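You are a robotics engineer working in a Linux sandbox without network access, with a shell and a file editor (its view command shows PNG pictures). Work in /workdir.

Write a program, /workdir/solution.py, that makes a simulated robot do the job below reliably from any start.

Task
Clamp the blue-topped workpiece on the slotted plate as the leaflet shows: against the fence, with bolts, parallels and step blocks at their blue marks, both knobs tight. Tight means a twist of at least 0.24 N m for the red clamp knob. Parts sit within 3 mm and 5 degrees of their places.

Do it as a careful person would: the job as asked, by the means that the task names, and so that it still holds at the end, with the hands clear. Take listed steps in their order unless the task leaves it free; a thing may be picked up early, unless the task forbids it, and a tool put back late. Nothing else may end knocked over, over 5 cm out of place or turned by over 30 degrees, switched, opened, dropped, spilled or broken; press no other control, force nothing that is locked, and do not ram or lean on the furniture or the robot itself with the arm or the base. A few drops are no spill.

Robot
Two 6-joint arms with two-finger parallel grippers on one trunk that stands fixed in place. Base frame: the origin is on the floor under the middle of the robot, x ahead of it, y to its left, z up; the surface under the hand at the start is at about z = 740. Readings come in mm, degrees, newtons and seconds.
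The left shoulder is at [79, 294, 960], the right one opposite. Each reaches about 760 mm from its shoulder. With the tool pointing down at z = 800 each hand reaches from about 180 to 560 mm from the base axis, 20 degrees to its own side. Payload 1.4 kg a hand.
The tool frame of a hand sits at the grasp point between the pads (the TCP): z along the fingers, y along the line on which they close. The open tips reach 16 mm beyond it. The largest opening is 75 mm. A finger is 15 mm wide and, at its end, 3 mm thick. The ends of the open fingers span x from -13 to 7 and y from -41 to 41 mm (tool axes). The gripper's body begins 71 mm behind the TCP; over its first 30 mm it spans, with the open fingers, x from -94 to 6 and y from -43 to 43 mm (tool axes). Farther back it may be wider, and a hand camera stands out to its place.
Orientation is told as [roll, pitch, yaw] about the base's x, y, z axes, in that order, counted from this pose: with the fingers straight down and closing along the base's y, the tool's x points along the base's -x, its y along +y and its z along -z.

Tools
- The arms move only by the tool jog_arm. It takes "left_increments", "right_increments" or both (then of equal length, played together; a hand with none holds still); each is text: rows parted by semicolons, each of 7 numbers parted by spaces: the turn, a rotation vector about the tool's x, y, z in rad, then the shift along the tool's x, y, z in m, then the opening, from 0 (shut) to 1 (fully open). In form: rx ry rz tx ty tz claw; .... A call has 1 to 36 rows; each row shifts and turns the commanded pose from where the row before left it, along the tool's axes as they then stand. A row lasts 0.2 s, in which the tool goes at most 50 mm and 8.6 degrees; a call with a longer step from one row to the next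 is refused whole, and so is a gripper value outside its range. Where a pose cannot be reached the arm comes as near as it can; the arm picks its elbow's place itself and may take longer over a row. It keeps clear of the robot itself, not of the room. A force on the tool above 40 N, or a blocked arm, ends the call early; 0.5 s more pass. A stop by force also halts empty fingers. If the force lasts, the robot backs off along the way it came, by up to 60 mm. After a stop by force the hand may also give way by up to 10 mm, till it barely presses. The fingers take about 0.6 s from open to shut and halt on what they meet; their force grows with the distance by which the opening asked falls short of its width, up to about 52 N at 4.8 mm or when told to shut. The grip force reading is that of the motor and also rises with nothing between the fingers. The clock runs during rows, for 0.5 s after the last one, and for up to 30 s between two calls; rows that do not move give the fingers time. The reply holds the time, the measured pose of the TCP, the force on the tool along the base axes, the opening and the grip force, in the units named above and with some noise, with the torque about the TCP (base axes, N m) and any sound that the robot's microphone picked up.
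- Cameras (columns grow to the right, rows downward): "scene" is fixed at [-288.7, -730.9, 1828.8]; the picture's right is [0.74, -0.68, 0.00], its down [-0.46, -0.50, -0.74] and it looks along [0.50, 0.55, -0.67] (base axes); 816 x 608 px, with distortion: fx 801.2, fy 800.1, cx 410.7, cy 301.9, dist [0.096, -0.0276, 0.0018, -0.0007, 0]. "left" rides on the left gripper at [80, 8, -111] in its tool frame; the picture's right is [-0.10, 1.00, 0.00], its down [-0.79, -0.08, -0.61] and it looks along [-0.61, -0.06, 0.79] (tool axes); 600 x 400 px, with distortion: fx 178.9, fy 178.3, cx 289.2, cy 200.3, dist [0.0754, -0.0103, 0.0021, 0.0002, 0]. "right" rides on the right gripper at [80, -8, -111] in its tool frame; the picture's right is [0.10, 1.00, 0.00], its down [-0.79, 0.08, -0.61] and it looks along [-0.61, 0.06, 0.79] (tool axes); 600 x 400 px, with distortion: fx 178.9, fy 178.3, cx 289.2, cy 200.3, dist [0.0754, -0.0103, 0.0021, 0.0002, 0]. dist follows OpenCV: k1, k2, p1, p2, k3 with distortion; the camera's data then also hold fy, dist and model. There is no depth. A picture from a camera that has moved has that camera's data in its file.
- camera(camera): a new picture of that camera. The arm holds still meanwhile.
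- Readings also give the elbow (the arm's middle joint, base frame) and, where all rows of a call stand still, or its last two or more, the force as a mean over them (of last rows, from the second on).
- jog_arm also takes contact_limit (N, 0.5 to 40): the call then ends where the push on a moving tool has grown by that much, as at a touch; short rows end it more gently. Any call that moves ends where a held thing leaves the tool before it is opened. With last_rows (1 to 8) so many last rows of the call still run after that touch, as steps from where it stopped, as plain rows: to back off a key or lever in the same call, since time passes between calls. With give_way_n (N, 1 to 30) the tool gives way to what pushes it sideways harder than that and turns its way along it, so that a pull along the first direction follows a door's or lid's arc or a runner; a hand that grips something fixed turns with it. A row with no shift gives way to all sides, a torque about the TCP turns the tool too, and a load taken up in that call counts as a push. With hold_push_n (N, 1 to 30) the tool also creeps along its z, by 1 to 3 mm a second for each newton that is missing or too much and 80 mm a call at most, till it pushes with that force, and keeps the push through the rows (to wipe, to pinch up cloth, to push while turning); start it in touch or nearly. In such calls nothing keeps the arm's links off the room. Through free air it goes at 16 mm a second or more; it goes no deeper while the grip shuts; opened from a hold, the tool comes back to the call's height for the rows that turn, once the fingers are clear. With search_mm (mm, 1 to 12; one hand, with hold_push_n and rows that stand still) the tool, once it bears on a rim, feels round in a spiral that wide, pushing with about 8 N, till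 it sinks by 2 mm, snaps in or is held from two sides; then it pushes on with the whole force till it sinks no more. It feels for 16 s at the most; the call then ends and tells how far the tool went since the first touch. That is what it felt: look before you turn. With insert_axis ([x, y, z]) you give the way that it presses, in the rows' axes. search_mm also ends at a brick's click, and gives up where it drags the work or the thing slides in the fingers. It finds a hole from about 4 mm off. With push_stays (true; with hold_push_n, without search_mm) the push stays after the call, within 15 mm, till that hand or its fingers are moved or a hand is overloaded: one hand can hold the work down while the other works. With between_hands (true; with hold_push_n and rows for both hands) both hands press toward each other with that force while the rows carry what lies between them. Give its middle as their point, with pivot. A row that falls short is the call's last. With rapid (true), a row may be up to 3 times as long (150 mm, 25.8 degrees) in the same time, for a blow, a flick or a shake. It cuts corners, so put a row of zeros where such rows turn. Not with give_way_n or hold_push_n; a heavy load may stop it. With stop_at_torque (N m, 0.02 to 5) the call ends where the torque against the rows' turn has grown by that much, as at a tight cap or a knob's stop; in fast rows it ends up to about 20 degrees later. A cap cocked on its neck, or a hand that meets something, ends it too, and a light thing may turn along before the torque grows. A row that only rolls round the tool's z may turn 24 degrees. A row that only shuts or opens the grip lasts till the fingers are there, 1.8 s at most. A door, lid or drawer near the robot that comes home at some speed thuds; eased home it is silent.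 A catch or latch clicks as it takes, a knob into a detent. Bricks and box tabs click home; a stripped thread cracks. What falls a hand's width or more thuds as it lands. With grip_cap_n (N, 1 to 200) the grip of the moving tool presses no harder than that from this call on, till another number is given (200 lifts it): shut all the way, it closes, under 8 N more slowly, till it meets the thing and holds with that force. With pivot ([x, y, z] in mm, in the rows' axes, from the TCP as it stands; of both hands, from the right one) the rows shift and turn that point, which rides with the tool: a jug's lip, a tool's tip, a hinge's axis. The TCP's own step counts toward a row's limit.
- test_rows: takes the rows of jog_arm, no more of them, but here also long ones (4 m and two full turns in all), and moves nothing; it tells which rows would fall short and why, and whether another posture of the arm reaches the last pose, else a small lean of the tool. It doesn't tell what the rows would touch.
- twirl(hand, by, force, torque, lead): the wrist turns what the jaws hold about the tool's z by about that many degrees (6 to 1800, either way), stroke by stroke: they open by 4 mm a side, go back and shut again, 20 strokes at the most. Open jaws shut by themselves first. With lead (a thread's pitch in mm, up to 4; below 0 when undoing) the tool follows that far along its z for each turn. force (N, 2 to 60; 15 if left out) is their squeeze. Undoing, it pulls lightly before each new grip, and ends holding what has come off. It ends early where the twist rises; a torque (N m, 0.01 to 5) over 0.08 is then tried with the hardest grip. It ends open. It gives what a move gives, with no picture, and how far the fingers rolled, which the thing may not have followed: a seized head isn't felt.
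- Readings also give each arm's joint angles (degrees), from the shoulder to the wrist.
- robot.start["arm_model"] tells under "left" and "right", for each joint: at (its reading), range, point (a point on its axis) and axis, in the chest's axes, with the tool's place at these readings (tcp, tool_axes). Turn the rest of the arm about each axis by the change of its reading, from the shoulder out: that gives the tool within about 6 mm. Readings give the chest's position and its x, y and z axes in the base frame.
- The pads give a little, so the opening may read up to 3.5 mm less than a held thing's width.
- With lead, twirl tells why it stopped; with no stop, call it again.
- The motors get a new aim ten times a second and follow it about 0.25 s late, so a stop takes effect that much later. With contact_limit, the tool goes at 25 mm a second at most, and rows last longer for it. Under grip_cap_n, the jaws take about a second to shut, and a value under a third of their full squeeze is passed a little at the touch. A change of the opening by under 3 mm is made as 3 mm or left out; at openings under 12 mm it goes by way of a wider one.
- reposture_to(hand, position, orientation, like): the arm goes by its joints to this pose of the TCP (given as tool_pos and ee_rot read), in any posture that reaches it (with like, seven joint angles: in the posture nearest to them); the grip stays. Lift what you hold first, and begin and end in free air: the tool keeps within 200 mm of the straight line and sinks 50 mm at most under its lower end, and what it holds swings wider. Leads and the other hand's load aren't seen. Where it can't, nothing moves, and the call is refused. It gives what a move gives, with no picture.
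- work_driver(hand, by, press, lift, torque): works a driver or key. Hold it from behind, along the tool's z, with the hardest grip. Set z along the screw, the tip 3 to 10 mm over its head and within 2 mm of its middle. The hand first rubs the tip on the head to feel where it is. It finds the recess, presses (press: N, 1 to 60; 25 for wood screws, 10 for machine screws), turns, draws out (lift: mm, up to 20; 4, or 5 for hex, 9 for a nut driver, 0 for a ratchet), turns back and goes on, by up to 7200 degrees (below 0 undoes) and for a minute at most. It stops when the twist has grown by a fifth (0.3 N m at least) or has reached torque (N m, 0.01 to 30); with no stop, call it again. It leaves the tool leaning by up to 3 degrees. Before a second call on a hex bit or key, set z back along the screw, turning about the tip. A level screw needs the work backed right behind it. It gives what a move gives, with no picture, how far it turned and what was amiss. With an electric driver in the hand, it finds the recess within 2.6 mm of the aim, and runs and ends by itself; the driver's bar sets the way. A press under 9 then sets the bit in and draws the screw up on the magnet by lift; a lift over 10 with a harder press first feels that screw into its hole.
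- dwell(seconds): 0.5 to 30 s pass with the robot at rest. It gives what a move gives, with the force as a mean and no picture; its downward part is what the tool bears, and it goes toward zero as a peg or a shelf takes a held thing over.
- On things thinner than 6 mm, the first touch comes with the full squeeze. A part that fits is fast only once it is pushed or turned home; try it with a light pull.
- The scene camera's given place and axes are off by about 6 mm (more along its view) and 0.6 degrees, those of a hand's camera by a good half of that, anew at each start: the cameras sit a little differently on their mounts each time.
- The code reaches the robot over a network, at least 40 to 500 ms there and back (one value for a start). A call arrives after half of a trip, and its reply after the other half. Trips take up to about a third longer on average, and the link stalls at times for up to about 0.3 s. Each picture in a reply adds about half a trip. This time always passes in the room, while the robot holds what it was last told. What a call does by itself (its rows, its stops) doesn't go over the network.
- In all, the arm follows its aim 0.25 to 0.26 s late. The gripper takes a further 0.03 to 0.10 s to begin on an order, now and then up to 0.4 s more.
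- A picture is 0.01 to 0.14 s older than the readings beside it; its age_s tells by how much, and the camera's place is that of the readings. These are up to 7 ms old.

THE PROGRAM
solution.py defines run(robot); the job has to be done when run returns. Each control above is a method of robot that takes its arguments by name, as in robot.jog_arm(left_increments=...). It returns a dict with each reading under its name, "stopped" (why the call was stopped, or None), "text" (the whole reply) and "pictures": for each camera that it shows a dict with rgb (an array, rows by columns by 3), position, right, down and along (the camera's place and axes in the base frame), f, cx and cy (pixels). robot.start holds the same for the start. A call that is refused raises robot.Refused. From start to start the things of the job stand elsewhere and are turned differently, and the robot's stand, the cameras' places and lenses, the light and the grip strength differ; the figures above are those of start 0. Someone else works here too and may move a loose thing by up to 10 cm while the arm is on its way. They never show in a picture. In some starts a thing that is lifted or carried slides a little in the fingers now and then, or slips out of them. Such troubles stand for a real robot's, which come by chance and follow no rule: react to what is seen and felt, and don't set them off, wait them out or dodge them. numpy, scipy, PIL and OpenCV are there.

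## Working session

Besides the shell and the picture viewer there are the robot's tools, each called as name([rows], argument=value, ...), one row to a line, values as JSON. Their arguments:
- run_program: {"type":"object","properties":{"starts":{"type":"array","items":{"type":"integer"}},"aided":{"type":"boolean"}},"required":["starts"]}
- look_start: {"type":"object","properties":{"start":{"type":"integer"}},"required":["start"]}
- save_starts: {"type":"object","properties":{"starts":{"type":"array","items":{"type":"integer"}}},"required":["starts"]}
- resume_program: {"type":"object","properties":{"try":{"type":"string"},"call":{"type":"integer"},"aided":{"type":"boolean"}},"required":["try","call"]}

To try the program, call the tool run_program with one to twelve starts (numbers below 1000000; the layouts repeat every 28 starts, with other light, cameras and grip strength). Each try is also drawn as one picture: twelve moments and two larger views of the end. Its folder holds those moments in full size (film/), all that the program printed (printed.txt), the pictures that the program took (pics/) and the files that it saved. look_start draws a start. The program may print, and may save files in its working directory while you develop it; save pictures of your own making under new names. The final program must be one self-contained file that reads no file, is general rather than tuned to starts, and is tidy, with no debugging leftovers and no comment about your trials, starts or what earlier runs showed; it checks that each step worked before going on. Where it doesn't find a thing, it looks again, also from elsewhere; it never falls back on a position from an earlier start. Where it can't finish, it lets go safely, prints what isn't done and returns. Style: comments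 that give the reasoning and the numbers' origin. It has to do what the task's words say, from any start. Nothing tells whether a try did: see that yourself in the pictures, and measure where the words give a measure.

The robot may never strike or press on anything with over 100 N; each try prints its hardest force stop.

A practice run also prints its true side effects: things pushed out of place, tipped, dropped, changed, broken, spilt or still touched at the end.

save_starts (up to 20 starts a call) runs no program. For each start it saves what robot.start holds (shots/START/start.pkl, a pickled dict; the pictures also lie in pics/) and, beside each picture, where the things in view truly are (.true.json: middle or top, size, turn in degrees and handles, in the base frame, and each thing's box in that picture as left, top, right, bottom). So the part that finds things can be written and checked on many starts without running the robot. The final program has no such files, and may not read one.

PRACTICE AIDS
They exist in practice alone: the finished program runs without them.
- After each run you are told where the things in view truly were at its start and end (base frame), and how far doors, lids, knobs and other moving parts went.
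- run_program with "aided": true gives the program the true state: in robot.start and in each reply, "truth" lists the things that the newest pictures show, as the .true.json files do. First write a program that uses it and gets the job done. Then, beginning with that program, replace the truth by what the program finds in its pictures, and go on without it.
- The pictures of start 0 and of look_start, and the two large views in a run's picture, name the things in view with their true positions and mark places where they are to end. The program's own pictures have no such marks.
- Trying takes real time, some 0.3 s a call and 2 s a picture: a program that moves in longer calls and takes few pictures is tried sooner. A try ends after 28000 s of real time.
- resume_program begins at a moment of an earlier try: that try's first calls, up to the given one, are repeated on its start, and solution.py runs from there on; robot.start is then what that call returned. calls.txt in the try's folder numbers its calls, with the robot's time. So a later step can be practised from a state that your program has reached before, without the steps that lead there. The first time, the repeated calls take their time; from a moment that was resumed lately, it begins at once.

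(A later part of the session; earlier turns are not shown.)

run_program(starts=[96,110,93,138,132,131,135,137,130,128,121,118], aided=true)

```text
start 96: the program ran to its end; ended at 2913 s after 1853 calls; force stops 0; side effects: none; picture: runs/042_start96/film.png
truly, at the start (base frame, mm): stop fence middle [568.0, -364.0, 755.0], turned -96.0 degrees; blue-topped workpiece middle [362.0, 228.0, 750.0], turned -158.0 degrees; slot bolt middle [610.0, -288.0, 787.0], turned -90.0 degrees; short parallel middle [398.0, 134.0, 748.0], turned 131.0 degrees; tall step block middle [623.0, -27.0, 762.0], turned 97.0 degrees; strap clamp middle [501.0, 152.0, 745.0], turned 168.0 degrees; thick washer middle [460.0, -288.0, 759.0], turned -90.0 degrees; slot bolt middle [610.0, -356.0, 787.0], turned -90.0 degrees; short parallel middle [621.0, 98.0, 748.0], turned -75.0 degrees; tall step block middle [674.0, 197.0, 762.0], turned 140.0 degrees; strap clamp middle [602.0, 207.0, 745.0], turned -94.0 degrees; thick washer middle [460.0, -356.0, 759.0], turned -90.0 degrees; red clamp knob middle [402.0, -221.0, 750.0], turned -112.0 degrees; red clamp knob middle [361.0, -462.0, 750.0], turned 50.0 degrees; short gib strip middle [373.0, -586.0, 751.0], turned 0.0 degrees; float bowl middle [260.0, 615.0, 766.0], turned 0.0 degrees
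truly, at the end (base frame, mm): stop fence middle [532.0, -60.0, 779.0], turned -90.0 degrees; blue-topped workpiece middle [500.0, -60.0, 796.0], turned -90.0 degrees; slot bolt middle [500.0, -19.0, 796.0], turned -95.0 degrees; short parallel middle [489.0, -40.0, 778.0], turned 89.0 degrees; tall step block middle [500.0, -138.0, 792.0], turned -90.0 degrees; strap clamp middle [500.0, -114.0, 811.0], turned -89.0 degrees; thick washer middle [500.0, -103.0, 818.0], turned -93.0 degrees; slot bolt middle [500.0, -103.0, 796.0], turned -95.0 degrees; short parallel middle [488.0, -82.0, 778.0], turned -90.0 degrees; tall step block middle [500.0, 19.0, 792.0], turned 89.0 degrees; strap clamp middle [501.0, -4.0, 811.0], turned 88.0 degrees; thick washer middle [500.0, -19.0, 818.0], turned -70.0 degrees; red clamp knob middle [500.0, -103.0, 830.0], turned 91.0 degrees; red clamp knob middle [500.0, -19.0, 830.0], turned -93.0 degrees; float bowl middle [260.0, 615.0, 766.0], turned 0.0 degrees; red sealing washer middle [330.0, 615.0, 758.0], turned 0.0 degrees
The workpiece is clamped.

start 110: the program ran to its end; ended at 590 s after 335 calls; force stops 0; side effects: none; picture: runs/042_start110/film.png
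truly, at the start (base frame, mm): stop fence middle [536.0, -327.0, 759.0], turned 133.0 degrees; blue-topped workpiece middle [246.0, 261.0, 750.0], turned -112.0 degrees; slot bolt middle [454.0, -224.0, 787.0], turned -91.0 degrees; short parallel middle [218.0, 145.0, 748.0], turned -130.0 degrees; tall step block middle [477.0, 116.0, 762.0], turned -109.0 degrees; strap clamp middle [395.0, 243.0, 745.0], turned -90.0 degrees; thick washer middle [304.0, -221.0, 759.0], turned -91.0 degrees; slot bolt middle [452.0, -292.0, 787.0], turned -91.0 degrees; short parallel middle [315.0, 227.0, 748.0], turned -1.0 degrees; tall step block middle [500.0, 292.0, 762.0], turned -25.0 degrees; strap clamp middle [465.0, 193.0, 745.0], turned -86.0 degrees; thick washer middle [302.0, -289.0, 759.0], turned -91.0 degrees; red clamp knob middle [219.0, -153.0, 750.0], turned -18.0 degrees; clamping kit board middle [343.0, -256.0, 752.0], turned -91.0 degrees; bearing cap middle [375.0, -405.0, 746.0], turned 0.0 degrees; bearing cap middle [280.0, -405.0, 746.0], turned 0.0 degrees
truly, at the end (base frame, mm): stop fence middle [382.0, -10.0, 779.0], turned 90.0 degrees; blue-topped workpiece middle [246.0, 261.0, 750.0], turned -112.0 degrees; slot bolt middle [350.0, 33.0, 795.0], turned -91.0 degrees; short parallel middle [234.0, 123.0, 745.0], turned 74.0 degrees; tall step block middle [477.0, 116.0, 762.0], turned -109.0 degrees; strap clamp middle [395.0, 243.0, 745.0], turned -90.0 degrees; thick washer middle [304.0, -221.0, 759.0], turned -91.0 degrees; slot bolt middle [350.0, -53.0, 795.0], turned -90.0 degrees; short parallel middle [315.0, 227.0, 748.0], turned -1.0 degrees; tall step block middle [500.0, 292.0, 762.0], turned -25.0 degrees; strap clamp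 middle [465.0, 193.0, 745.0], turned -86.0 degrees; thick washer middle [302.0, -289.0, 759.0], turned -91.0 degrees; red clamp knob middle [219.0, -153.0, 750.0], turned -18.0 degrees; red clamp knob middle [197.0, -381.0, 750.0], turned -36.0 degrees; short gib strip middle [223.0, -536.0, 751.0], turned 0.0 degrees; long gib strip middle [273.0, -548.0, 751.0], turned 0.0 degrees
Stopping: a parallel could not be put in its place.
Not done: parallel not placed, parallel not placed, workpiece not placed, step block not placed, step block not placed, strap not placed, strap not placed, washer not placed, washer not placed, knob not placed, knob not placed.

start 93: the program ran to its end; ended at 3120 s after 1868 calls; force stops 0; side effects: none; picture: runs/042_start93/film.png
truly, at the start (base frame, mm): stop fence middle [572.0, -158.0, 763.0], turned -94.0 degrees; blue-topped workpiece middle [356.0, 236.0, 750.0], turned 45.0 degrees; slot bolt middle [627.0, -173.0, 787.0], turned -86.0 degrees; short parallel middle [368.0, 141.0, 748.0], turned -33.0 degrees; tall step block middle [637.0, 155.0, 762.0], turned 150.0 degrees; strap clamp middle [532.0, 274.0, 745.0], turned -86.0 degrees; thick washer middle [477.0, -183.0, 759.0], turned -86.0 degrees; slot bolt middle [632.0, -241.0, 787.0], turned -86.0 degrees; short parallel middle [451.0, 246.0, 748.0], turned -83.0 degrees; tall step block middle [760.0, 321.0, 762.0], turned 55.0 degrees; strap clamp middle [612.0, 255.0, 745.0], turned 137.0 degrees; thick washer middle [482.0, -251.0, 759.0], turned -86.0 degrees; red clamp knob middle [351.0, -57.0, 750.0], turned -36.0 degrees; red clamp knob middle [327.0, -211.0, 750.0], turned 135.0 degrees; short gib strip middle [373.0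, -486.0, 751.0], turned 0.0 degrees; long gib strip middle [423.0, -498.0, 751.0], turned 0.0 degrees
truly, at the end (base frame, mm): stop fence middle [532.0, 40.0, 779.0], turned -90.0 degrees; blue-topped workpiece middle [500.0, 40.0, 796.0], turned -90.0 degrees; slot bolt middle [500.0, 84.0, 796.0], turned -95.0 degrees; short parallel middle [488.0, 19.0, 778.0], turned -90.0 degrees; tall step block middle [500.0, -38.0, 792.0], turned -90.0 degrees; strap clamp middle [500.0, -14.0, 811.0], turned -91.0 degrees; thick washer middle [500.0, -3.0, 818.0], turned -38.0 degrees; slot bolt middle [500.0, -3.0, 796.0], turned -95.0 degrees; short parallel middle [489.0, 59.0, 778.0], turned -90.0 degrees; tall step block middle [500.0, 118.0, 792.0], turned 90.0 degrees; strap clamp middle [500.0, 93.0, 811.0], turned 90.0 degrees; thick washer middle [500.0, 84.0, 818.0], turned -59.0 degrees; red clamp knob middle [500.0, -2.0, 830.0], turned 178.0 degrees; red clamp knob middle [500.0, 83.0, 830.0], turned 43.0 degrees; short gib strip middle [373.0, -486.0, 751.0], turned 0.0 degrees; long gib strip middle [423.0, -498.0, 751.0], turned 0.0 degrees
The workpiece is clamped.

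start 138: the program ran to its end; ended at 2858 s after 1828 calls; force stops 0; side effects: none; picture: runs/042_start138/film.png
truly, at the start (base frame, mm): stop fence middle [537.0, -327.0, 759.0], turned 133.0 degrees; blue-topped workpiece middle [246.0, 261.0, 750.0], turned -112.0 degrees; slot bolt middle [454.0, -224.0, 787.0], turned -91.0 degrees; short parallel middle [218.0, 145.0, 748.0], turned -130.0 degrees; tall step block middle [477.0, 116.0, 762.0], turned -109.0 degrees; strap clamp middle [395.0, 243.0, 745.0], turned -90.0 degrees; thick washer middle [304.0, -221.0, 759.0], turned -91.0 degrees; slot bolt middle [452.0, -292.0, 787.0], turned -91.0 degrees; short parallel middle [315.0, 228.0, 748.0], turned -1.0 degrees; tall step block middle [500.0, 292.0, 762.0], turned -25.0 degrees; strap clamp middle [465.0, 193.0, 745.0], turned -86.0 degrees; thick washer middle [302.0, -289.0, 759.0], turned -91.0 degrees; red clamp knob middle [219.0, -153.0, 750.0], turned -18.0 degrees; red clamp knob middle [197.0, -381.0, 750.0], turned -36.0 degrees; clamping kit board middle [343.0, -255.0, 752.0], turned -91.0 degrees; bearing cap middle [280.0, -405.0, 746.0], turned 0.0 degrees
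truly, at the end (base frame, mm): stop fence middle [382.0, -10.0, 779.0], turned 90.0 degrees; blue-topped workpiece middle [350.0, -10.0, 796.0], turned 90.0 degrees; slot bolt middle [350.0, 33.0, 796.0], turned -95.0 degrees; short parallel middle [339.0, -31.0, 778.0], turned 90.0 degrees; tall step block middle [350.0, -89.0, 792.0], turned -90.0 degrees; strap clamp middle [350.0, 44.0, 811.0], turned 91.0 degrees; thick washer middle [350.0, -52.0, 818.0], turned -101.0 degrees; slot bolt middle [350.0, -51.0, 796.0], turned 85.0 degrees; short parallel middle [339.0, 9.0, 778.0], turned 90.0 degrees; tall step block middle [351.0, 68.0, 792.0], turned 90.0 degrees; strap clamp middle [350.0, -65.0, 811.0], turned -89.0 degrees; thick washer middle [351.0, 33.0, 818.0], turned 133.0 degrees; red clamp knob middle [350.0, -51.0, 830.0], turned -174.0 degrees; red clamp knob middle [350.0, 33.0, 830.0], turned 3.0 degrees; short gib strip middle [223.0, -536.0, 751.0], turned 0.0 degrees; long gib strip middle [273.0, -548.0, 751.0], turned 0.0 degrees
The workpiece is clamped.

start 132: the program ran to its end; ended at 2083 s after 1531 calls; force stops 0; side effects: none; picture: runs/042_start132/film.png
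truly, at the start (base frame, mm): stop fence middle [406.0, -446.0, 759.0], turned -12.0 degrees; blue-topped workpiece middle [204.0, 15.0, 750.0], turned 166.0 degrees; slot bolt middle [478.0, -322.0, 787.0], turned -89.0 degrees; short parallel middle [285.0, 124.0, 748.0], turned 140.0 degrees; tall step block middle [473.0, -20.0, 762.0], turned -17.0 degrees; strap clamp middle [389.0, 182.0, 745.0], turned -92.0 degrees; thick washer middle [328.0, -326.0, 759.0], turned -89.0 degrees; slot bolt middle [479.0, -390.0, 787.0], turned -89.0 degrees; short parallel middle [406.0, 124.0, 748.0], turned 93.0 degrees; tall step block middle [557.0, 181.0, 762.0], turned -92.0 degrees; strap clamp middle [500.0, 87.0, 745.0], turned -79.0 degrees; thick washer middle [329.0, -394.0, 759.0], turned -89.0 degrees; red clamp knob middle [251.0, -379.0, 758.0], turned 138.0 degrees; red clamp knob middle [277.0, -479.0, 752.0], turned -94.0 degrees; clamping kit board middle [368.0, -359.0, 752.0], turned -89.0 degrees; bearing cap middle [253.0, -495.0, 746.0], turned -11.0 degrees
truly, at the end (base frame, mm): stop fence middle [382.0, -110.0, 779.0], turned 90.0 degrees; blue-topped workpiece middle [350.0, -111.0, 796.0], turned -90.0 degrees; slot bolt middle [350.0, -67.0, 796.0], turned -95.0 degrees; short parallel middle [339.0, -130.0, 778.0], turned -90.0 degrees; tall step block middle [351.0, -188.0, 792.0], turned -89.0 degrees; strap clamp middle [349.0, -56.0, 811.0], turned 90.0 degrees; thick washer middle [350.0, -152.0, 818.0], turned -1.0 degrees; slot bolt middle [350.0, -152.0, 796.0], turned -95.0 degrees; short parallel middle [338.0, -91.0, 778.0], turned 90.0 degrees; tall step block middle [350.0, -31.0, 792.0], turned 90.0 degrees; strap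 clamp middle [350.0, -166.0, 811.0], turned -90.0 degrees; thick washer middle [349.0, -67.0, 818.0], turned -7.0 degrees; red clamp knob middle [350.0, -152.0, 830.0], turned 133.0 degrees; red clamp knob middle [350.0, -68.0, 830.0], turned 134.0 degrees; bearing cap middle [249.0, -495.0, 746.0], turned -15.0 degrees; knurled bowl nut middle [235.0, 565.0, 755.0], turned 0.0 degrees
The workpiece is clamped.

start 131: the program ran to its end; ended at 2359 s after 1734 calls; force stops 0; side effects: none; picture: runs/042_start131/film.png
truly, at the start (base frame, mm): stop fence middle [492.0, -201.0, 751.0], turned 66.0 degrees; blue-topped workpiece middle [314.0, 171.0, 750.0], turned -21.0 degrees; slot bolt middle [583.0, -247.0, 787.0], turned -84.0 degrees; short parallel middle [396.0, 239.0, 748.0], turned 27.0 degrees; tall step block middle [607.0, 75.0, 762.0], turned -82.0 degrees; strap clamp middle [495.0, 254.0, 745.0], turned -92.0 degrees; thick washer middle [434.0, -263.0, 759.0], turned -84.0 degrees; slot bolt middle [590.0, -315.0, 787.0], turned -84.0 degrees; short parallel middle [319.0, 323.0, 748.0], turned 81.0 degrees; tall step block middle [717.0, 246.0, 762.0], turned 30.0 degrees; strap clamp middle [567.0, 234.0, 745.0], turned -101.0 degrees; thick washer middle [441.0, -330.0, 759.0], turned -84.0 degrees; red clamp knob middle [256.0, -270.0, 750.0], turned -158.0 degrees; red clamp knob middle [384.0, -302.0, 758.0], turned -168.0 degrees; short gib strip middle [323.0, -536.0, 751.0], turned 0.0 degrees; long gib strip middle [373.0, -548.0, 751.0], turned 0.0 degrees
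truly, at the end (base frame, mm): stop fence middle [482.0, -10.0, 779.0], turned -90.0 degrees; blue-topped workpiece middle [449.0, -11.0, 796.0], turned -90.0 degrees; slot bolt middle [450.0, 34.0, 796.0], turned -95.0 degrees; short parallel middle [438.0, -29.0, 778.0], turned 90.0 degrees; tall step block middle [451.0, -88.0, 792.0], turned -90.0 degrees; strap clamp middle [450.0, 45.0, 811.0], turned 89.0 degrees; thick washer middle [450.0, -53.0, 818.0], turned -23.0 degrees; slot bolt middle [450.0, -53.0, 796.0], turned -95.0 degrees; short parallel middle [438.0, 10.0, 778.0], turned -90.0 degrees; tall step block middle [449.0, 69.0, 792.0], turned 88.0 degrees; strap clamp middle [450.0, -66.0, 811.0], turned -90.0 degrees; thick washer middle [450.0, 34.0, 818.0], turned -164.0 degrees; red clamp knob middle [450.0, 33.0, 830.0], turned -33.0 degrees; red clamp knob middle [450.0, -53.0, 830.0], turned 42.0 degrees; short gib strip middle [323.0, -536.0, 751.0], turned 0.0 degrees; long gib strip middle [373.0, -548.0, 751.0], turned 0.0 degrees
The workpiece is clamped.

start 135: the program ran to its end; ended at 2338 s after 1694 calls; force stops 0; side effects: none; picture: runs/042_start135/film.png
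truly, at the start (base frame, mm): stop fence middle [541.0, -319.0, 767.0], turned 58.0 degrees; blue-topped workpiece middle [371.0, 113.0, 750.0], turned -60.0 degrees; slot bolt middle [587.0, -322.0, 787.0], turned -92.0 degrees; short parallel middle [450.0, 141.0, 748.0], turned -174.0 degrees; tall step block middle [597.0, 48.0, 762.0], turned -109.0 degrees; strap clamp middle [502.0, 130.0, 745.0], turned -87.0 degrees; thick washer middle [437.0, -317.0, 759.0], turned -92.0 degrees; slot bolt middle [584.0, -390.0, 787.0], turned -92.0 degrees; short parallel middle [304.0, 174.0, 748.0], turned 12.0 degrees; tall step block middle [715.0, 158.0, 762.0], turned 72.0 degrees; strap clamp middle [570.0, 171.0, 745.0], turned -65.0 degrees; thick washer middle [434.0, -385.0, 759.0], turned -92.0 degrees; red clamp knob middle [288.0, -298.0, 750.0], turned 132.0 degrees; red clamp knob middle [300.0, -482.0, 750.0], turned -12.0 degrees; red sealing washer middle [280.0, 565.0, 758.0], turned 0.0 degrees; knurled bowl nut middle [335.0, 565.0, 755.0], turned 0.0 degrees
truly, at the end (base frame, mm): stop fence middle [482.0, -110.0, 779.0], turned 90.0 degrees; blue-topped workpiece middle [450.0, -112.0, 796.0], turned 90.0 degrees; slot bolt middle [450.0, -67.0, 796.0], turned -95.0 degrees; short parallel middle [439.0, -131.0, 778.0], turned -90.0 degrees; tall step block middle [450.0, -189.0, 792.0], turned -90.0 degrees; strap clamp middle [450.0, -164.0, 811.0], turned -90.0 degrees; thick washer middle [449.0, -153.0, 818.0], turned -5.0 degrees; slot bolt middle [450.0, -153.0, 796.0], turned -95.0 degrees; short parallel middle [439.0, -91.0, 778.0], turned -91.0 degrees; tall step block middle [450.0, -31.0, 792.0], turned 89.0 degrees; strap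 clamp middle [450.0, -56.0, 811.0], turned 88.0 degrees; thick washer middle [450.0, -67.0, 818.0], turned 33.0 degrees; red clamp knob middle [450.0, -153.0, 830.0], turned -79.0 degrees; red clamp knob middle [450.0, -68.0, 830.0], turned 136.0 degrees; float bowl middle [210.0, 565.0, 766.0], turned 0.0 degrees; carburetor parts board middle [265.0, 565.0, 752.0], turned 0.0 degrees
The workpiece is clamped.

start 137: the program ran to its end; ended at 2820 s after 1815 calls; force stops 0; side effects: none; picture: runs/042_start137/film.png
truly, at the start (base frame, mm): stop fence middle [649.0, -378.0, 761.0], turned 136.0 degrees; blue-topped workpiece middle [385.0, 239.0, 750.0], turned 173.0 degrees; slot bolt middle [685.0, -319.0, 787.0], turned -88.0 degrees; short parallel middle [354.0, 42.0, 748.0], turned 159.0 degrees; tall step block middle [643.0, -60.0, 762.0], turned -21.0 degrees; strap clamp middle [522.0, 152.0, 745.0], turned -18.0 degrees; thick washer middle [536.0, -326.0, 759.0], turned -88.0 degrees; slot bolt middle [688.0, -387.0, 787.0], turned -88.0 degrees; short parallel middle [476.0, 239.0, 748.0], turned 176.0 degrees; tall step block middle [651.0, 170.0, 762.0], turned -34.0 degrees; strap clamp middle [582.0, 232.0, 745.0], turned -83.0 degrees; thick washer middle [539.0, -393.0, 759.0], turned -88.0 degrees; red clamp knob middle [382.0, -233.0, 750.0], turned -144.0 degrees; red clamp knob middle [391.0, -291.0, 750.0], turned 7.0 degrees; float bowl middle [260.0, 615.0, 766.0], turned 0.0 degrees; red sealing washer middle [330.0, 615.0, 758.0], turned 0.0 degrees
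truly, at the end (base frame, mm): stop fence middle [532.0, -60.0, 779.0], turned 90.0 degrees; blue-topped workpiece middle [500.0, -61.0, 796.0], turned -90.0 degrees; slot bolt middle [500.0, -17.0, 796.0], turned -95.0 degrees; short parallel middle [487.0, -81.0, 778.0], turned 90.0 degrees; tall step block middle [500.0, -138.0, 792.0], turned -89.0 degrees; strap clamp middle [499.0, -114.0, 811.0], turned -90.0 degrees; thick washer middle [500.0, -103.0, 818.0], turned -7.0 degrees; slot bolt middle [500.0, -103.0, 796.0], turned -95.0 degrees; short parallel middle [489.0, -40.0, 778.0], turned -90.0 degrees; tall step block middle [501.0, 18.0, 792.0], turned 90.0 degrees; strap clamp middle [499.0, -5.0, 811.0], turned 90.0 degrees; thick washer middle [499.0, -17.0, 818.0], turned -72.0 degrees; red clamp knob middle [500.0, -103.0, 830.0], turned 144.0 degrees; red clamp knob middle [500.0, -17.0, 830.0], turned -54.0 degrees; short gib strip middle [373.0, -586.0, 751.0], turned 0.0 degrees; bearing cap middle [430.0, -455.0, 746.0], turned 0.0 degrees
The workpiece is clamped.

start 130: the program ran to its end; ended at 2345 s after 1660 calls; force stops 0; side effects: none; picture: runs/042_start130/film.png
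truly, at the start (base frame, mm): stop fence middle [515.0, -393.0, 769.0], turned -91.0 degrees; blue-topped workpiece middle [316.0, 221.0, 750.0], turned -37.0 degrees; slot bolt middle [591.0, -360.0, 787.0], turned -91.0 degrees; short parallel middle [384.0, 103.0, 748.0], turned 28.0 degrees; tall step block middle [573.0, -9.0, 762.0], turned 156.0 degrees; strap clamp middle [464.0, 223.0, 745.0], turned -104.0 degrees; thick washer middle [441.0, -357.0, 759.0], turned -91.0 degrees; slot bolt middle [589.0, -428.0, 787.0], turned -91.0 degrees; short parallel middle [461.0, 142.0, 748.0], turned -128.0 degrees; tall step block middle [631.0, 195.0, 762.0], turned 28.0 degrees; strap clamp middle [533.0, 113.0, 745.0], turned -117.0 degrees; thick washer middle [439.0, -425.0, 759.0], turned -91.0 degrees; red clamp knob middle [313.0, -251.0, 750.0], turned 174.0 degrees; red clamp knob middle [319.0, -445.0, 753.0], turned -101.0 degrees; red sealing washer middle [280.0, 565.0, 758.0], turned 0.0 degrees; knurled bowl nut middle [335.0, 565.0, 755.0], turned 0.0 degrees
truly, at the end (base frame, mm): stop fence middle [482.0, -110.0, 779.0], turned -90.0 degrees; blue-topped workpiece middle [450.0, -110.0, 796.0], turned -90.0 degrees; slot bolt middle [450.0, -68.0, 796.0], turned -95.0 degrees; short parallel middle [437.0, -131.0, 778.0], turned -89.0 degrees; tall step block middle [450.0, -189.0, 792.0], turned -91.0 degrees; strap clamp middle [450.0, -57.0, 811.0], turned 90.0 degrees; thick washer middle [449.0, -152.0, 818.0], turned 86.0 degrees; slot bolt middle [450.0, -152.0, 796.0], turned -95.0 degrees; short parallel middle [438.0, -90.0, 778.0], turned -90.0 degrees; tall step block middle [451.0, -31.0, 792.0], turned 90.0 degrees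; strap clamp middle [450.0, -164.0, 811.0], turned -89.0 degrees; thick washer middle [449.0, -67.0, 818.0], turned -177.0 degrees; red clamp knob middle [450.0, -152.0, 830.0], turned 162.0 degrees; red clamp knob middle [450.0, -68.0, 830.0], turned 41.0 degrees; float bowl middle [210.0, 565.0, 766.0], turned 0.0 degrees; red sealing washer middle [280.0, 565.0, 758.0], turned 0.0 degrees
The workpiece is clamped.

start 128: the program ran to its end; ended at 2565 s after 1852 calls; force stops 0; side effects: none; picture: runs/042_start128/film.png
truly, at the start (base frame, mm): stop fence middle [524.0, -359.0, 759.0], turned 150.0 degrees; blue-topped workpiece middle [347.0, 264.0, 750.0], turned -87.0 degrees; slot bolt middle [604.0, -225.0, 787.0], turned -95.0 degrees; short parallel middle [388.0, 133.0, 748.0], turned -66.0 degrees; tall step block middle [617.0, 113.0, 762.0], turned 107.0 degrees; strap clamp middle [542.0, 223.0, 745.0], turned -90.0 degrees; thick washer middle [455.0, -211.0, 759.0], turned -95.0 degrees; slot bolt middle [599.0, -292.0, 787.0], turned -95.0 degrees; short parallel middle [454.0, 231.0, 748.0], turned -92.0 degrees; tall step block middle [711.0, 261.0, 762.0], turned 53.0 degrees; strap clamp middle [603.0, 226.0, 745.0], turned -88.0 degrees; thick washer middle [449.0, -279.0, 759.0], turned -95.0 degrees; red clamp knob middle [409.0, -225.0, 758.0], turned 113.0 degrees; red clamp knob middle [349.0, -413.0, 752.0], turned -19.0 degrees; float bowl middle [260.0, 665.0, 766.0], turned 0.0 degrees; red sealing washer middle [330.0, 665.0, 758.0], turned 0.0 degrees
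truly, at the end (base frame, mm): stop fence middle [532.0, -10.0, 779.0], turned 90.0 degrees; blue-topped workpiece middle [500.0, -11.0, 796.0], turned -90.0 degrees; slot bolt middle [500.0, 33.0, 796.0], turned -95.0 degrees; short parallel middle [488.0, -29.0, 778.0], turned -90.0 degrees; tall step block middle [500.0, -88.0, 792.0], turned -90.0 degrees; strap clamp middle [500.0, -64.0, 811.0], turned -89.0 degrees; thick washer middle [500.0, -52.0, 818.0], turned 177.0 degrees; slot bolt middle [500.0, -51.0, 796.0], turned -95.0 degrees; short parallel middle [489.0, 9.0, 778.0], turned -89.0 degrees; tall step block middle [499.0, 68.0, 792.0], turned 89.0 degrees; strap clamp middle [500.0, 45.0, 811.0], turned 90.0 degrees; thick washer middle [500.0, 34.0, 818.0], turned -74.0 degrees; red clamp knob middle [500.0, -51.0, 830.0], turned -48.0 degrees; red clamp knob middle [500.0, 33.0, 830.0], turned 91.0 degrees; bearing cap middle [379.0, -439.0, 746.0], turned -33.0 degrees; short gib strip middle [373.0, -536.0, 751.0], turned 0.0 degrees
The workpiece is clamped.

start 121: the program ran to its end; ended at 1025 s after 659 calls; force stops 4, the hardest at 40 N; side effects: none; picture: runs/042_start121/film.png
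truly, at the start (base frame, mm): stop fence middle [572.0, -158.0, 763.0], turned -94.0 degrees; blue-topped workpiece middle [356.0, 236.0, 750.0], turned 45.0 degrees; slot bolt middle [627.0, -173.0, 787.0], turned -86.0 degrees; short parallel middle [368.0, 141.0, 748.0], turned -33.0 degrees; tall step block middle [637.0, 155.0, 762.0], turned 150.0 degrees; strap clamp middle [532.0, 274.0, 745.0], turned -86.0 degrees; thick washer middle [477.0, -183.0, 759.0], turned -86.0 degrees; slot bolt middle [632.0, -241.0, 787.0], turned -86.0 degrees; short parallel middle [451.0, 246.0, 748.0], turned -83.0 degrees; tall step block middle [760.0, 321.0, 762.0], turned 55.0 degrees; strap clamp middle [612.0, 255.0, 745.0], turned 137.0 degrees; thick washer middle [482.0, -251.0, 759.0], turned -86.0 degrees; red clamp knob middle [351.0, -57.0, 750.0], turned -36.0 degrees; red clamp knob middle [327.0, -211.0, 750.0], turned 135.0 degrees; short gib strip middle [373.0, -486.0, 751.0], turned 0.0 degrees; long gib strip middle [423.0, -498.0, 751.0], turned 0.0 degrees
truly, at the end (base frame, mm): stop fence middle [532.0, 40.0, 779.0], turned -90.0 degrees; blue-topped workpiece middle [500.0, 39.0, 796.0], turned -90.0 degrees; slot bolt middle [500.0, 82.0, 795.0], turned -90.0 degrees; short parallel middle [488.0, 20.0, 778.0], turned -90.0 degrees; tall step block middle [500.0, -38.0, 792.0], turned -89.0 degrees; strap clamp middle [532.0, 274.0, 745.0], turned -86.0 degrees; thick washer middle [477.0, -184.0, 759.0], turned -86.0 degrees; slot bolt middle [500.0, -3.0, 795.0], turned -90.0 degrees; short parallel middle [488.0, 60.0, 778.0], turned -90.0 degrees; tall step block middle [764.0, 319.0, 762.0], turned 45.0 degrees; strap clamp middle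 [612.0, 255.0, 745.0], turned 137.0 degrees; thick washer middle [482.0, -252.0, 759.0], turned -86.0 degrees; red clamp knob middle [351.0, -57.0, 750.0], turned -36.0 degrees; red clamp knob middle [327.0, -211.0, 750.0], turned 135.0 degrees; short gib strip middle [373.0, -486.0, 751.0], turned 0.0 degrees; long gib strip middle [423.0, -498.0, 751.0], turned 0.0 degrees
Stopping: a step block could not be put in its place.
Not done: step block not placed, strap not placed, strap not placed, washer not placed, washer not placed, knob not placed, knob not placed.

start 118: the program ran to its end; ended at 2491 s after 1852 calls; force stops 0; side effects: none; picture: runs/042_start118/film.png
truly, at the start (base frame, mm): stop fence middle [509.0, -311.0, 767.0], turned -96.0 degrees; blue-topped workpiece middle [369.0, 172.0, 750.0], turned 22.0 degrees; slot bolt middle [618.0, -311.0, 787.0], turned -91.0 degrees; short parallel middle [450.0, 150.0, 748.0], turned -137.0 degrees; tall step block middle [641.0, 75.0, 762.0], turned 173.0 degrees; strap clamp middle [546.0, 270.0, 745.0], turned 89.0 degrees; thick washer middle [468.0, -308.0, 759.0], turned -91.0 degrees; slot bolt middle [617.0, -379.0, 787.0], turned -91.0 degrees; short parallel middle [584.0, 190.0, 748.0], turned -93.0 degrees; tall step block middle [733.0, 207.0, 762.0], turned 105.0 degrees; strap clamp middle [671.0, 172.0, 745.0], turned -113.0 degrees; thick washer middle [467.0, -376.0, 759.0], turned -91.0 degrees; red clamp knob middle [389.0, -242.0, 750.0], turned -172.0 degrees; red clamp knob middle [332.0, -334.0, 750.0], turned 177.0 degrees; float bowl middle [260.0, 615.0, 766.0], turned 0.0 degrees; red sealing washer middle [330.0, 615.0, 758.0], turned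 0.0 degrees
truly, at the end (base frame, mm): stop fence middle [532.0, -60.0, 779.0], turned -90.0 degrees; blue-topped workpiece middle [500.0, -60.0, 796.0], turned 90.0 degrees; slot bolt middle [500.0, -18.0, 796.0], turned -95.0 degrees; short parallel middle [488.0, -80.0, 778.0], turned -90.0 degrees; tall step block middle [500.0, -139.0, 792.0], turned -91.0 degrees; strap clamp middle [500.0, -6.0, 811.0], turned 89.0 degrees; thick washer middle [500.0, -102.0, 818.0], turned 119.0 degrees; slot bolt middle [500.0, -101.0, 796.0], turned -95.0 degrees; short parallel middle [488.0, -41.0, 778.0], turned -90.0 degrees; tall step block middle [499.0, 18.0, 792.0], turned 89.0 degrees; strap clamp middle [500.0, -116.0, 811.0], turned -90.0 degrees; thick washer middle [500.0, -18.0, 818.0], turned -87.0 degrees; red clamp knob middle [500.0, -101.0, 830.0], turned 44.0 degrees; red clamp knob middle [500.0, -18.0, 830.0], turned 57.0 degrees; short gib strip middle [373.0, -586.0, 751.0], turned 0.0 degrees; bearing cap middle [430.0, -455.0, 746.0], turned 0.0 degrees
The workpiece is clamped.
```

```bash
cd /workdir; for d in runs/042_*; do echo "== $d"; grep -E "^PRINT|^Traceback|HALT" $d/dbg.txt | cut -c1-130 | sed 's/PRINT Mishap: //' | tr '\n' ';' | fold -w 230; echo; done
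```

```text
== runs/042_start110
  !! HALT the left arm was stopped (stopped in row 11 (left hand): the held thing left the tool; the commanded pose is now the mea;the left arm was stopped (stopped in row 11 (left hand): the held thing left the tool; the commande
d pose is now the;neither arm has a way to take a parallel as it is needed. t=468;neither arm has a way to take a parallel as it is needed. t=483;neither arm has a way to take a parallel as it is needed. t=497;neither arm has a wa
y to take a parallel as it is needed. t=511;neither arm has a way to take a parallel as it is needed. t=524;neither arm has a way to take a parallel as it is needed. t=538;neither arm has a way to take a parallel as it is needed. 
t=551;neither arm has a way to take a parallel as it is needed. t=565;neither arm has a way to take a parallel as it is needed. t=578;PRINT Stopping: a parallel could not be put in its place. t=578;PRINT Not done: parallel not pla
ced, parallel not placed, workpiece not placed, step block not placed, step block not placed, stra;
== runs/042_start118
  !! HALT the left arm was stopped (stopped in row 5 (left hand): the held thing left the tool; the commanded pose is now the meas;the left arm was stopped (stopped in row 5 (left hand): the held thing left the tool; the commanded
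 pose is now the ;a parallel is 2.3 mm off its place. t=488;  !! HALT the right arm was stopped (stopped in row 11 (right hand): the held thing left the tool; the commanded pose is now the m;the right arm was stopped (stopped in r
ow 11 (right hand): the held thing left the tool; the commanded pose is now t;a step block is 3.1 mm off its place. t=920;PRINT The workpiece is clamped. t=2491;
== runs/042_start121
a parallel is 1.9 mm off its place. t=597;  !! HALT the left arm was stopped (stopped in row 7 (left hand): the force on the tool passed its limit at 40 N (the readings are;the left arm was stopped (stopped in row 7 (left hand): t
he force on the tool passed its limit at 40 N (the readings;a step block is not where it was expected. t=899;a step block is not where it was expected. t=921;  !! HALT the left arm was stopped (stopped in row 4 (left hand): the fo
rce on the tool passed its limit at 40 N (the readings are;the left arm was stopped (stopped in row 4 (left hand): the force on the tool passed its limit at 40 N (the readings;  !! HALT the left arm was stopped (stopped in row 7 (
left hand): the force on the tool passed its limit at 40 N (the readings are;the left arm was stopped (stopped in row 7 (left hand): the force on the tool passed its limit at 40 N (the readings;a step block is not where it was exp
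ected. t=944;the fingers missed a step block. t=979;a step block is not where it was expected. t=997;  !! HALT the left arm was stopped (stopped in row 3 (left hand): the force on the tool passed its limit at 40 N (the readings ar
e;the left arm was stopped (stopped in row 3 (left hand): the force on the tool passed its limit at 40 N (the readings;a pose is out of the left arm's reach. t=1015;PRINT Stopping: a step block could not be put in its place. t=101
5;PRINT Not done: step block not placed, strap not placed, strap not placed, washer not placed, washer not placed, knob not placed, ;
== runs/042_start128
a step block is 1.5 mm off its place. t=818;a strap is 2.0 mm off its place. t=1040;a strap is 2.0 mm off its place. t=1120;PRINT The workpiece is clamped. t=2565;
== runs/042_start130
PRINT The workpiece is clamped. t=2345;
== runs/042_start131
a parallel is 2.6 mm off its place. t=548;a parallel is 5.5 mm off its place. t=747;PRINT The workpiece is clamped. t=2359;
== runs/042_start132
a knob would not go in. t=1655;PRINT The workpiece is clamped. t=2082;
== runs/042_start135
a step block is 2.1 mm off its place. t=832;a knob is not where it was expected. t=1317;PRINT The workpiece is clamped. t=2338;
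== runs/042_start137
a step block is 3.1 mm off its place. t=857;a step block is 1.9 mm off its place. t=945;PRINT The workpiece is clamped. t=2820;
== runs/042_start138
a bolt would not enter the slot. t=350;the left arm cannot bring a parallel there. t=579;a parallel is 2.1 mm off its place. t=693;a parallel is not where it was expected. t=787;a parallel is not where it was expected. t=805;a par
allel is 3.5 mm off its place. t=889;a strap is 2.1 mm off its place. t=1435;a knob does not sit in the fingers as it should. t=1902;PRINT The workpiece is clamped. t=2858;
== runs/042_start93
a step block is 1.7 mm off its place. t=982;a step block is 2.0 mm off its place. t=1041;the fingers missed a step block. t=1141;the fingers missed a step block. t=1177;a step block is 3.5 mm off its place. t=1278;a knob is 1.9 mm
 off its place. t=2830;PRINT The workpiece is clamped. t=3120;
== runs/042_start96
a step block is 2.5 mm off its place. t=1081;a step block is 2.1 mm off its place. t=1156;a strap is not where it was expected. t=1274;PRINT The workpiece is clamped. t=2913;
```

```bash
cd /workdir && awk '/STEP parallel -1/{f=1} f' runs/042_start110/dbg.txt | grep -vE "^     (load|settle|sight)|^    snap|   wind" | cut -c1-200 | head -50
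```

```text
STEP parallel -1
   sightings parallel [69, 70] 0.66+0.54 [-132.  155.  -22.] | 0.20+0.39 [-162.  102.  -12.]
  inspect parallel (-132.1 155.0 -29.9 yaw 49.7 tilt 0.1) err [-0.1  0.   0.1] yaw -0 cpu 49
 pick parallel left cost 5.9 w 10 tilt 22 q [ 45.  41. 109.  49.  87.   4.] hold [  11.   -0.   35. -115.  115.  -23.] to (-12.2 -20.0 0.0 yaw 90.0 tilt 0.0)
     grip 26.0 -> 25.9
   track parallel (-133.1 154.5 -29.9 yaw 49.7 tilt 0.0) moved [-1.1  0.5  0.   0.   0.  -0.1] err [-1.2 -0.5  0.1] yaw -0
   track parallel (-132.9 154.3 -29.9 yaw 49.6 tilt 0.0) moved [ 0.  -0.3  0.   0.   0.  -0.1] err [-0.9 -0.7  0.1] yaw -0
     grip 0.0 -> 9.2
  !! HALT the left arm was stopped (stopped in row 11 (left hand): the held thing left the tool; the commanded pose is now the measured one) [ 44.91  32.57 107.71  58.42  87.18   3.31] ["left joints a
  !! MISHAP the left arm was stopped (stopped in row 11 (left hand): the held thing left the tool; the commanded pose is now the measured one) [ 44.81  32.59 107.79  58.32  87.08   3.31] from [ 45.33 
PRINT Mishap: the left arm was stopped (stopped in row 11 (left hand): the held thing left the tool; the commanded pose is now the measured one). t=457
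     grip 0.0 -> 0.0
   sightings parallel [73, 74] 0.88+0.44 [-116.  133.  -25.] | -0.07+0.19 [-134.  153.   31.]
  inspect parallel (-122.3 127.9 -25.0 yaw -5.5 tilt 90.0) err [-0.1  0.   0. ] yaw -27 T90 cpu 51
PRINT Mishap: neither arm has a way to take a parallel as it is needed. t=468
     grip 10.0 -> 10.0
   sightings parallel [75, 76] 0.86+0.65 [-116.  133.  -25.]
  inspect parallel (-122.3 127.8 -25.0 yaw 176.8 tilt 90.0) err [-0.2 -0.1  0. ] yaw -27 T90 cpu 55
PRINT Mishap: neither arm has a way to take a parallel as it is needed. t=483
   sightings parallel [77, 78] 0.86+0.66 [-116.  133.  -25.]
  inspect parallel (-122.3 127.8 -25.0 yaw -166.7 tilt 90.1) err [-0.2 -0.1  0. ] yaw -27 T90 cpu 59
PRINT Mishap: neither arm has a way to take a parallel as it is needed. t=497
   sightings parallel [79, 80] 0.83+0.65 [-116.  133.  -25.]
  inspect parallel (-122.3 127.8 -25.0 yaw -118.6 tilt 90.1) err [-0.2 -0.1 -0. ] yaw -27 T90 cpu 62
PRINT Mishap: neither arm has a way to take a parallel as it is needed. t=511
   sightings parallel [81, 82] 0.87+0.67 [-116.  133.  -25.]
  inspect parallel (-122.4 127.8 -25.0 yaw -168.8 tilt 90.0) err [-0.2 -0.1  0. ] yaw -27 T90 cpu 66
PRINT Mishap: neither arm has a way to take a parallel as it is needed. t=524
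   sightings parallel [83, 84] 0.86+0.62 [-116.  133.  -25.]
  inspect parallel (-122.3 127.8 -25.0 yaw -145.8 tilt 90.1) err [-0.2 -0.1 -0. ] yaw -27 T90 cpu 70
PRINT Mishap: neither arm has a way to take a parallel as it is needed. t=538
   sightings parallel [85, 86] 0.87+0.65 [-116.  133.  -25.]
  inspect parallel (-122.3 127.8 -24.9 yaw -175.0 tilt 90.2) err [-0.2 -0.1  0.1] yaw -27 T90 cpu 73
PRINT Mishap: neither arm has a way to take a parallel as it is needed. t=551
   sightings parallel [87, 88] 0.88+0.62 [-116.  133.  -25.]
  inspect parallel (-122.4 127.8 -24.9 yaw -163.7 tilt 90.2) err [-0.3 -0.1  0.1] yaw -27 T90 cpu 77
PRINT Mishap: neither arm has a way to take a parallel as it is needed. t=565
   sightings parallel [89, 90] 0.85+0.67 [-116.  133.  -25.]
  inspect parallel (-122.4 127.9 -24.9 yaw -142.4 tilt 90.3) err [-0.2 -0.   0. ] yaw -27 T90 cpu 80
PRINT Mishap: neither arm has a way to take a parallel as it is needed. t=578
PRINT Stopping: a parallel could not be put in its place. t=578
PRINT Not done: parallel not placed, parallel not placed, workpiece not placed, step block not placed, step block not placed, strap not placed, strap not placed, washer not placed, washer not placed, 
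```

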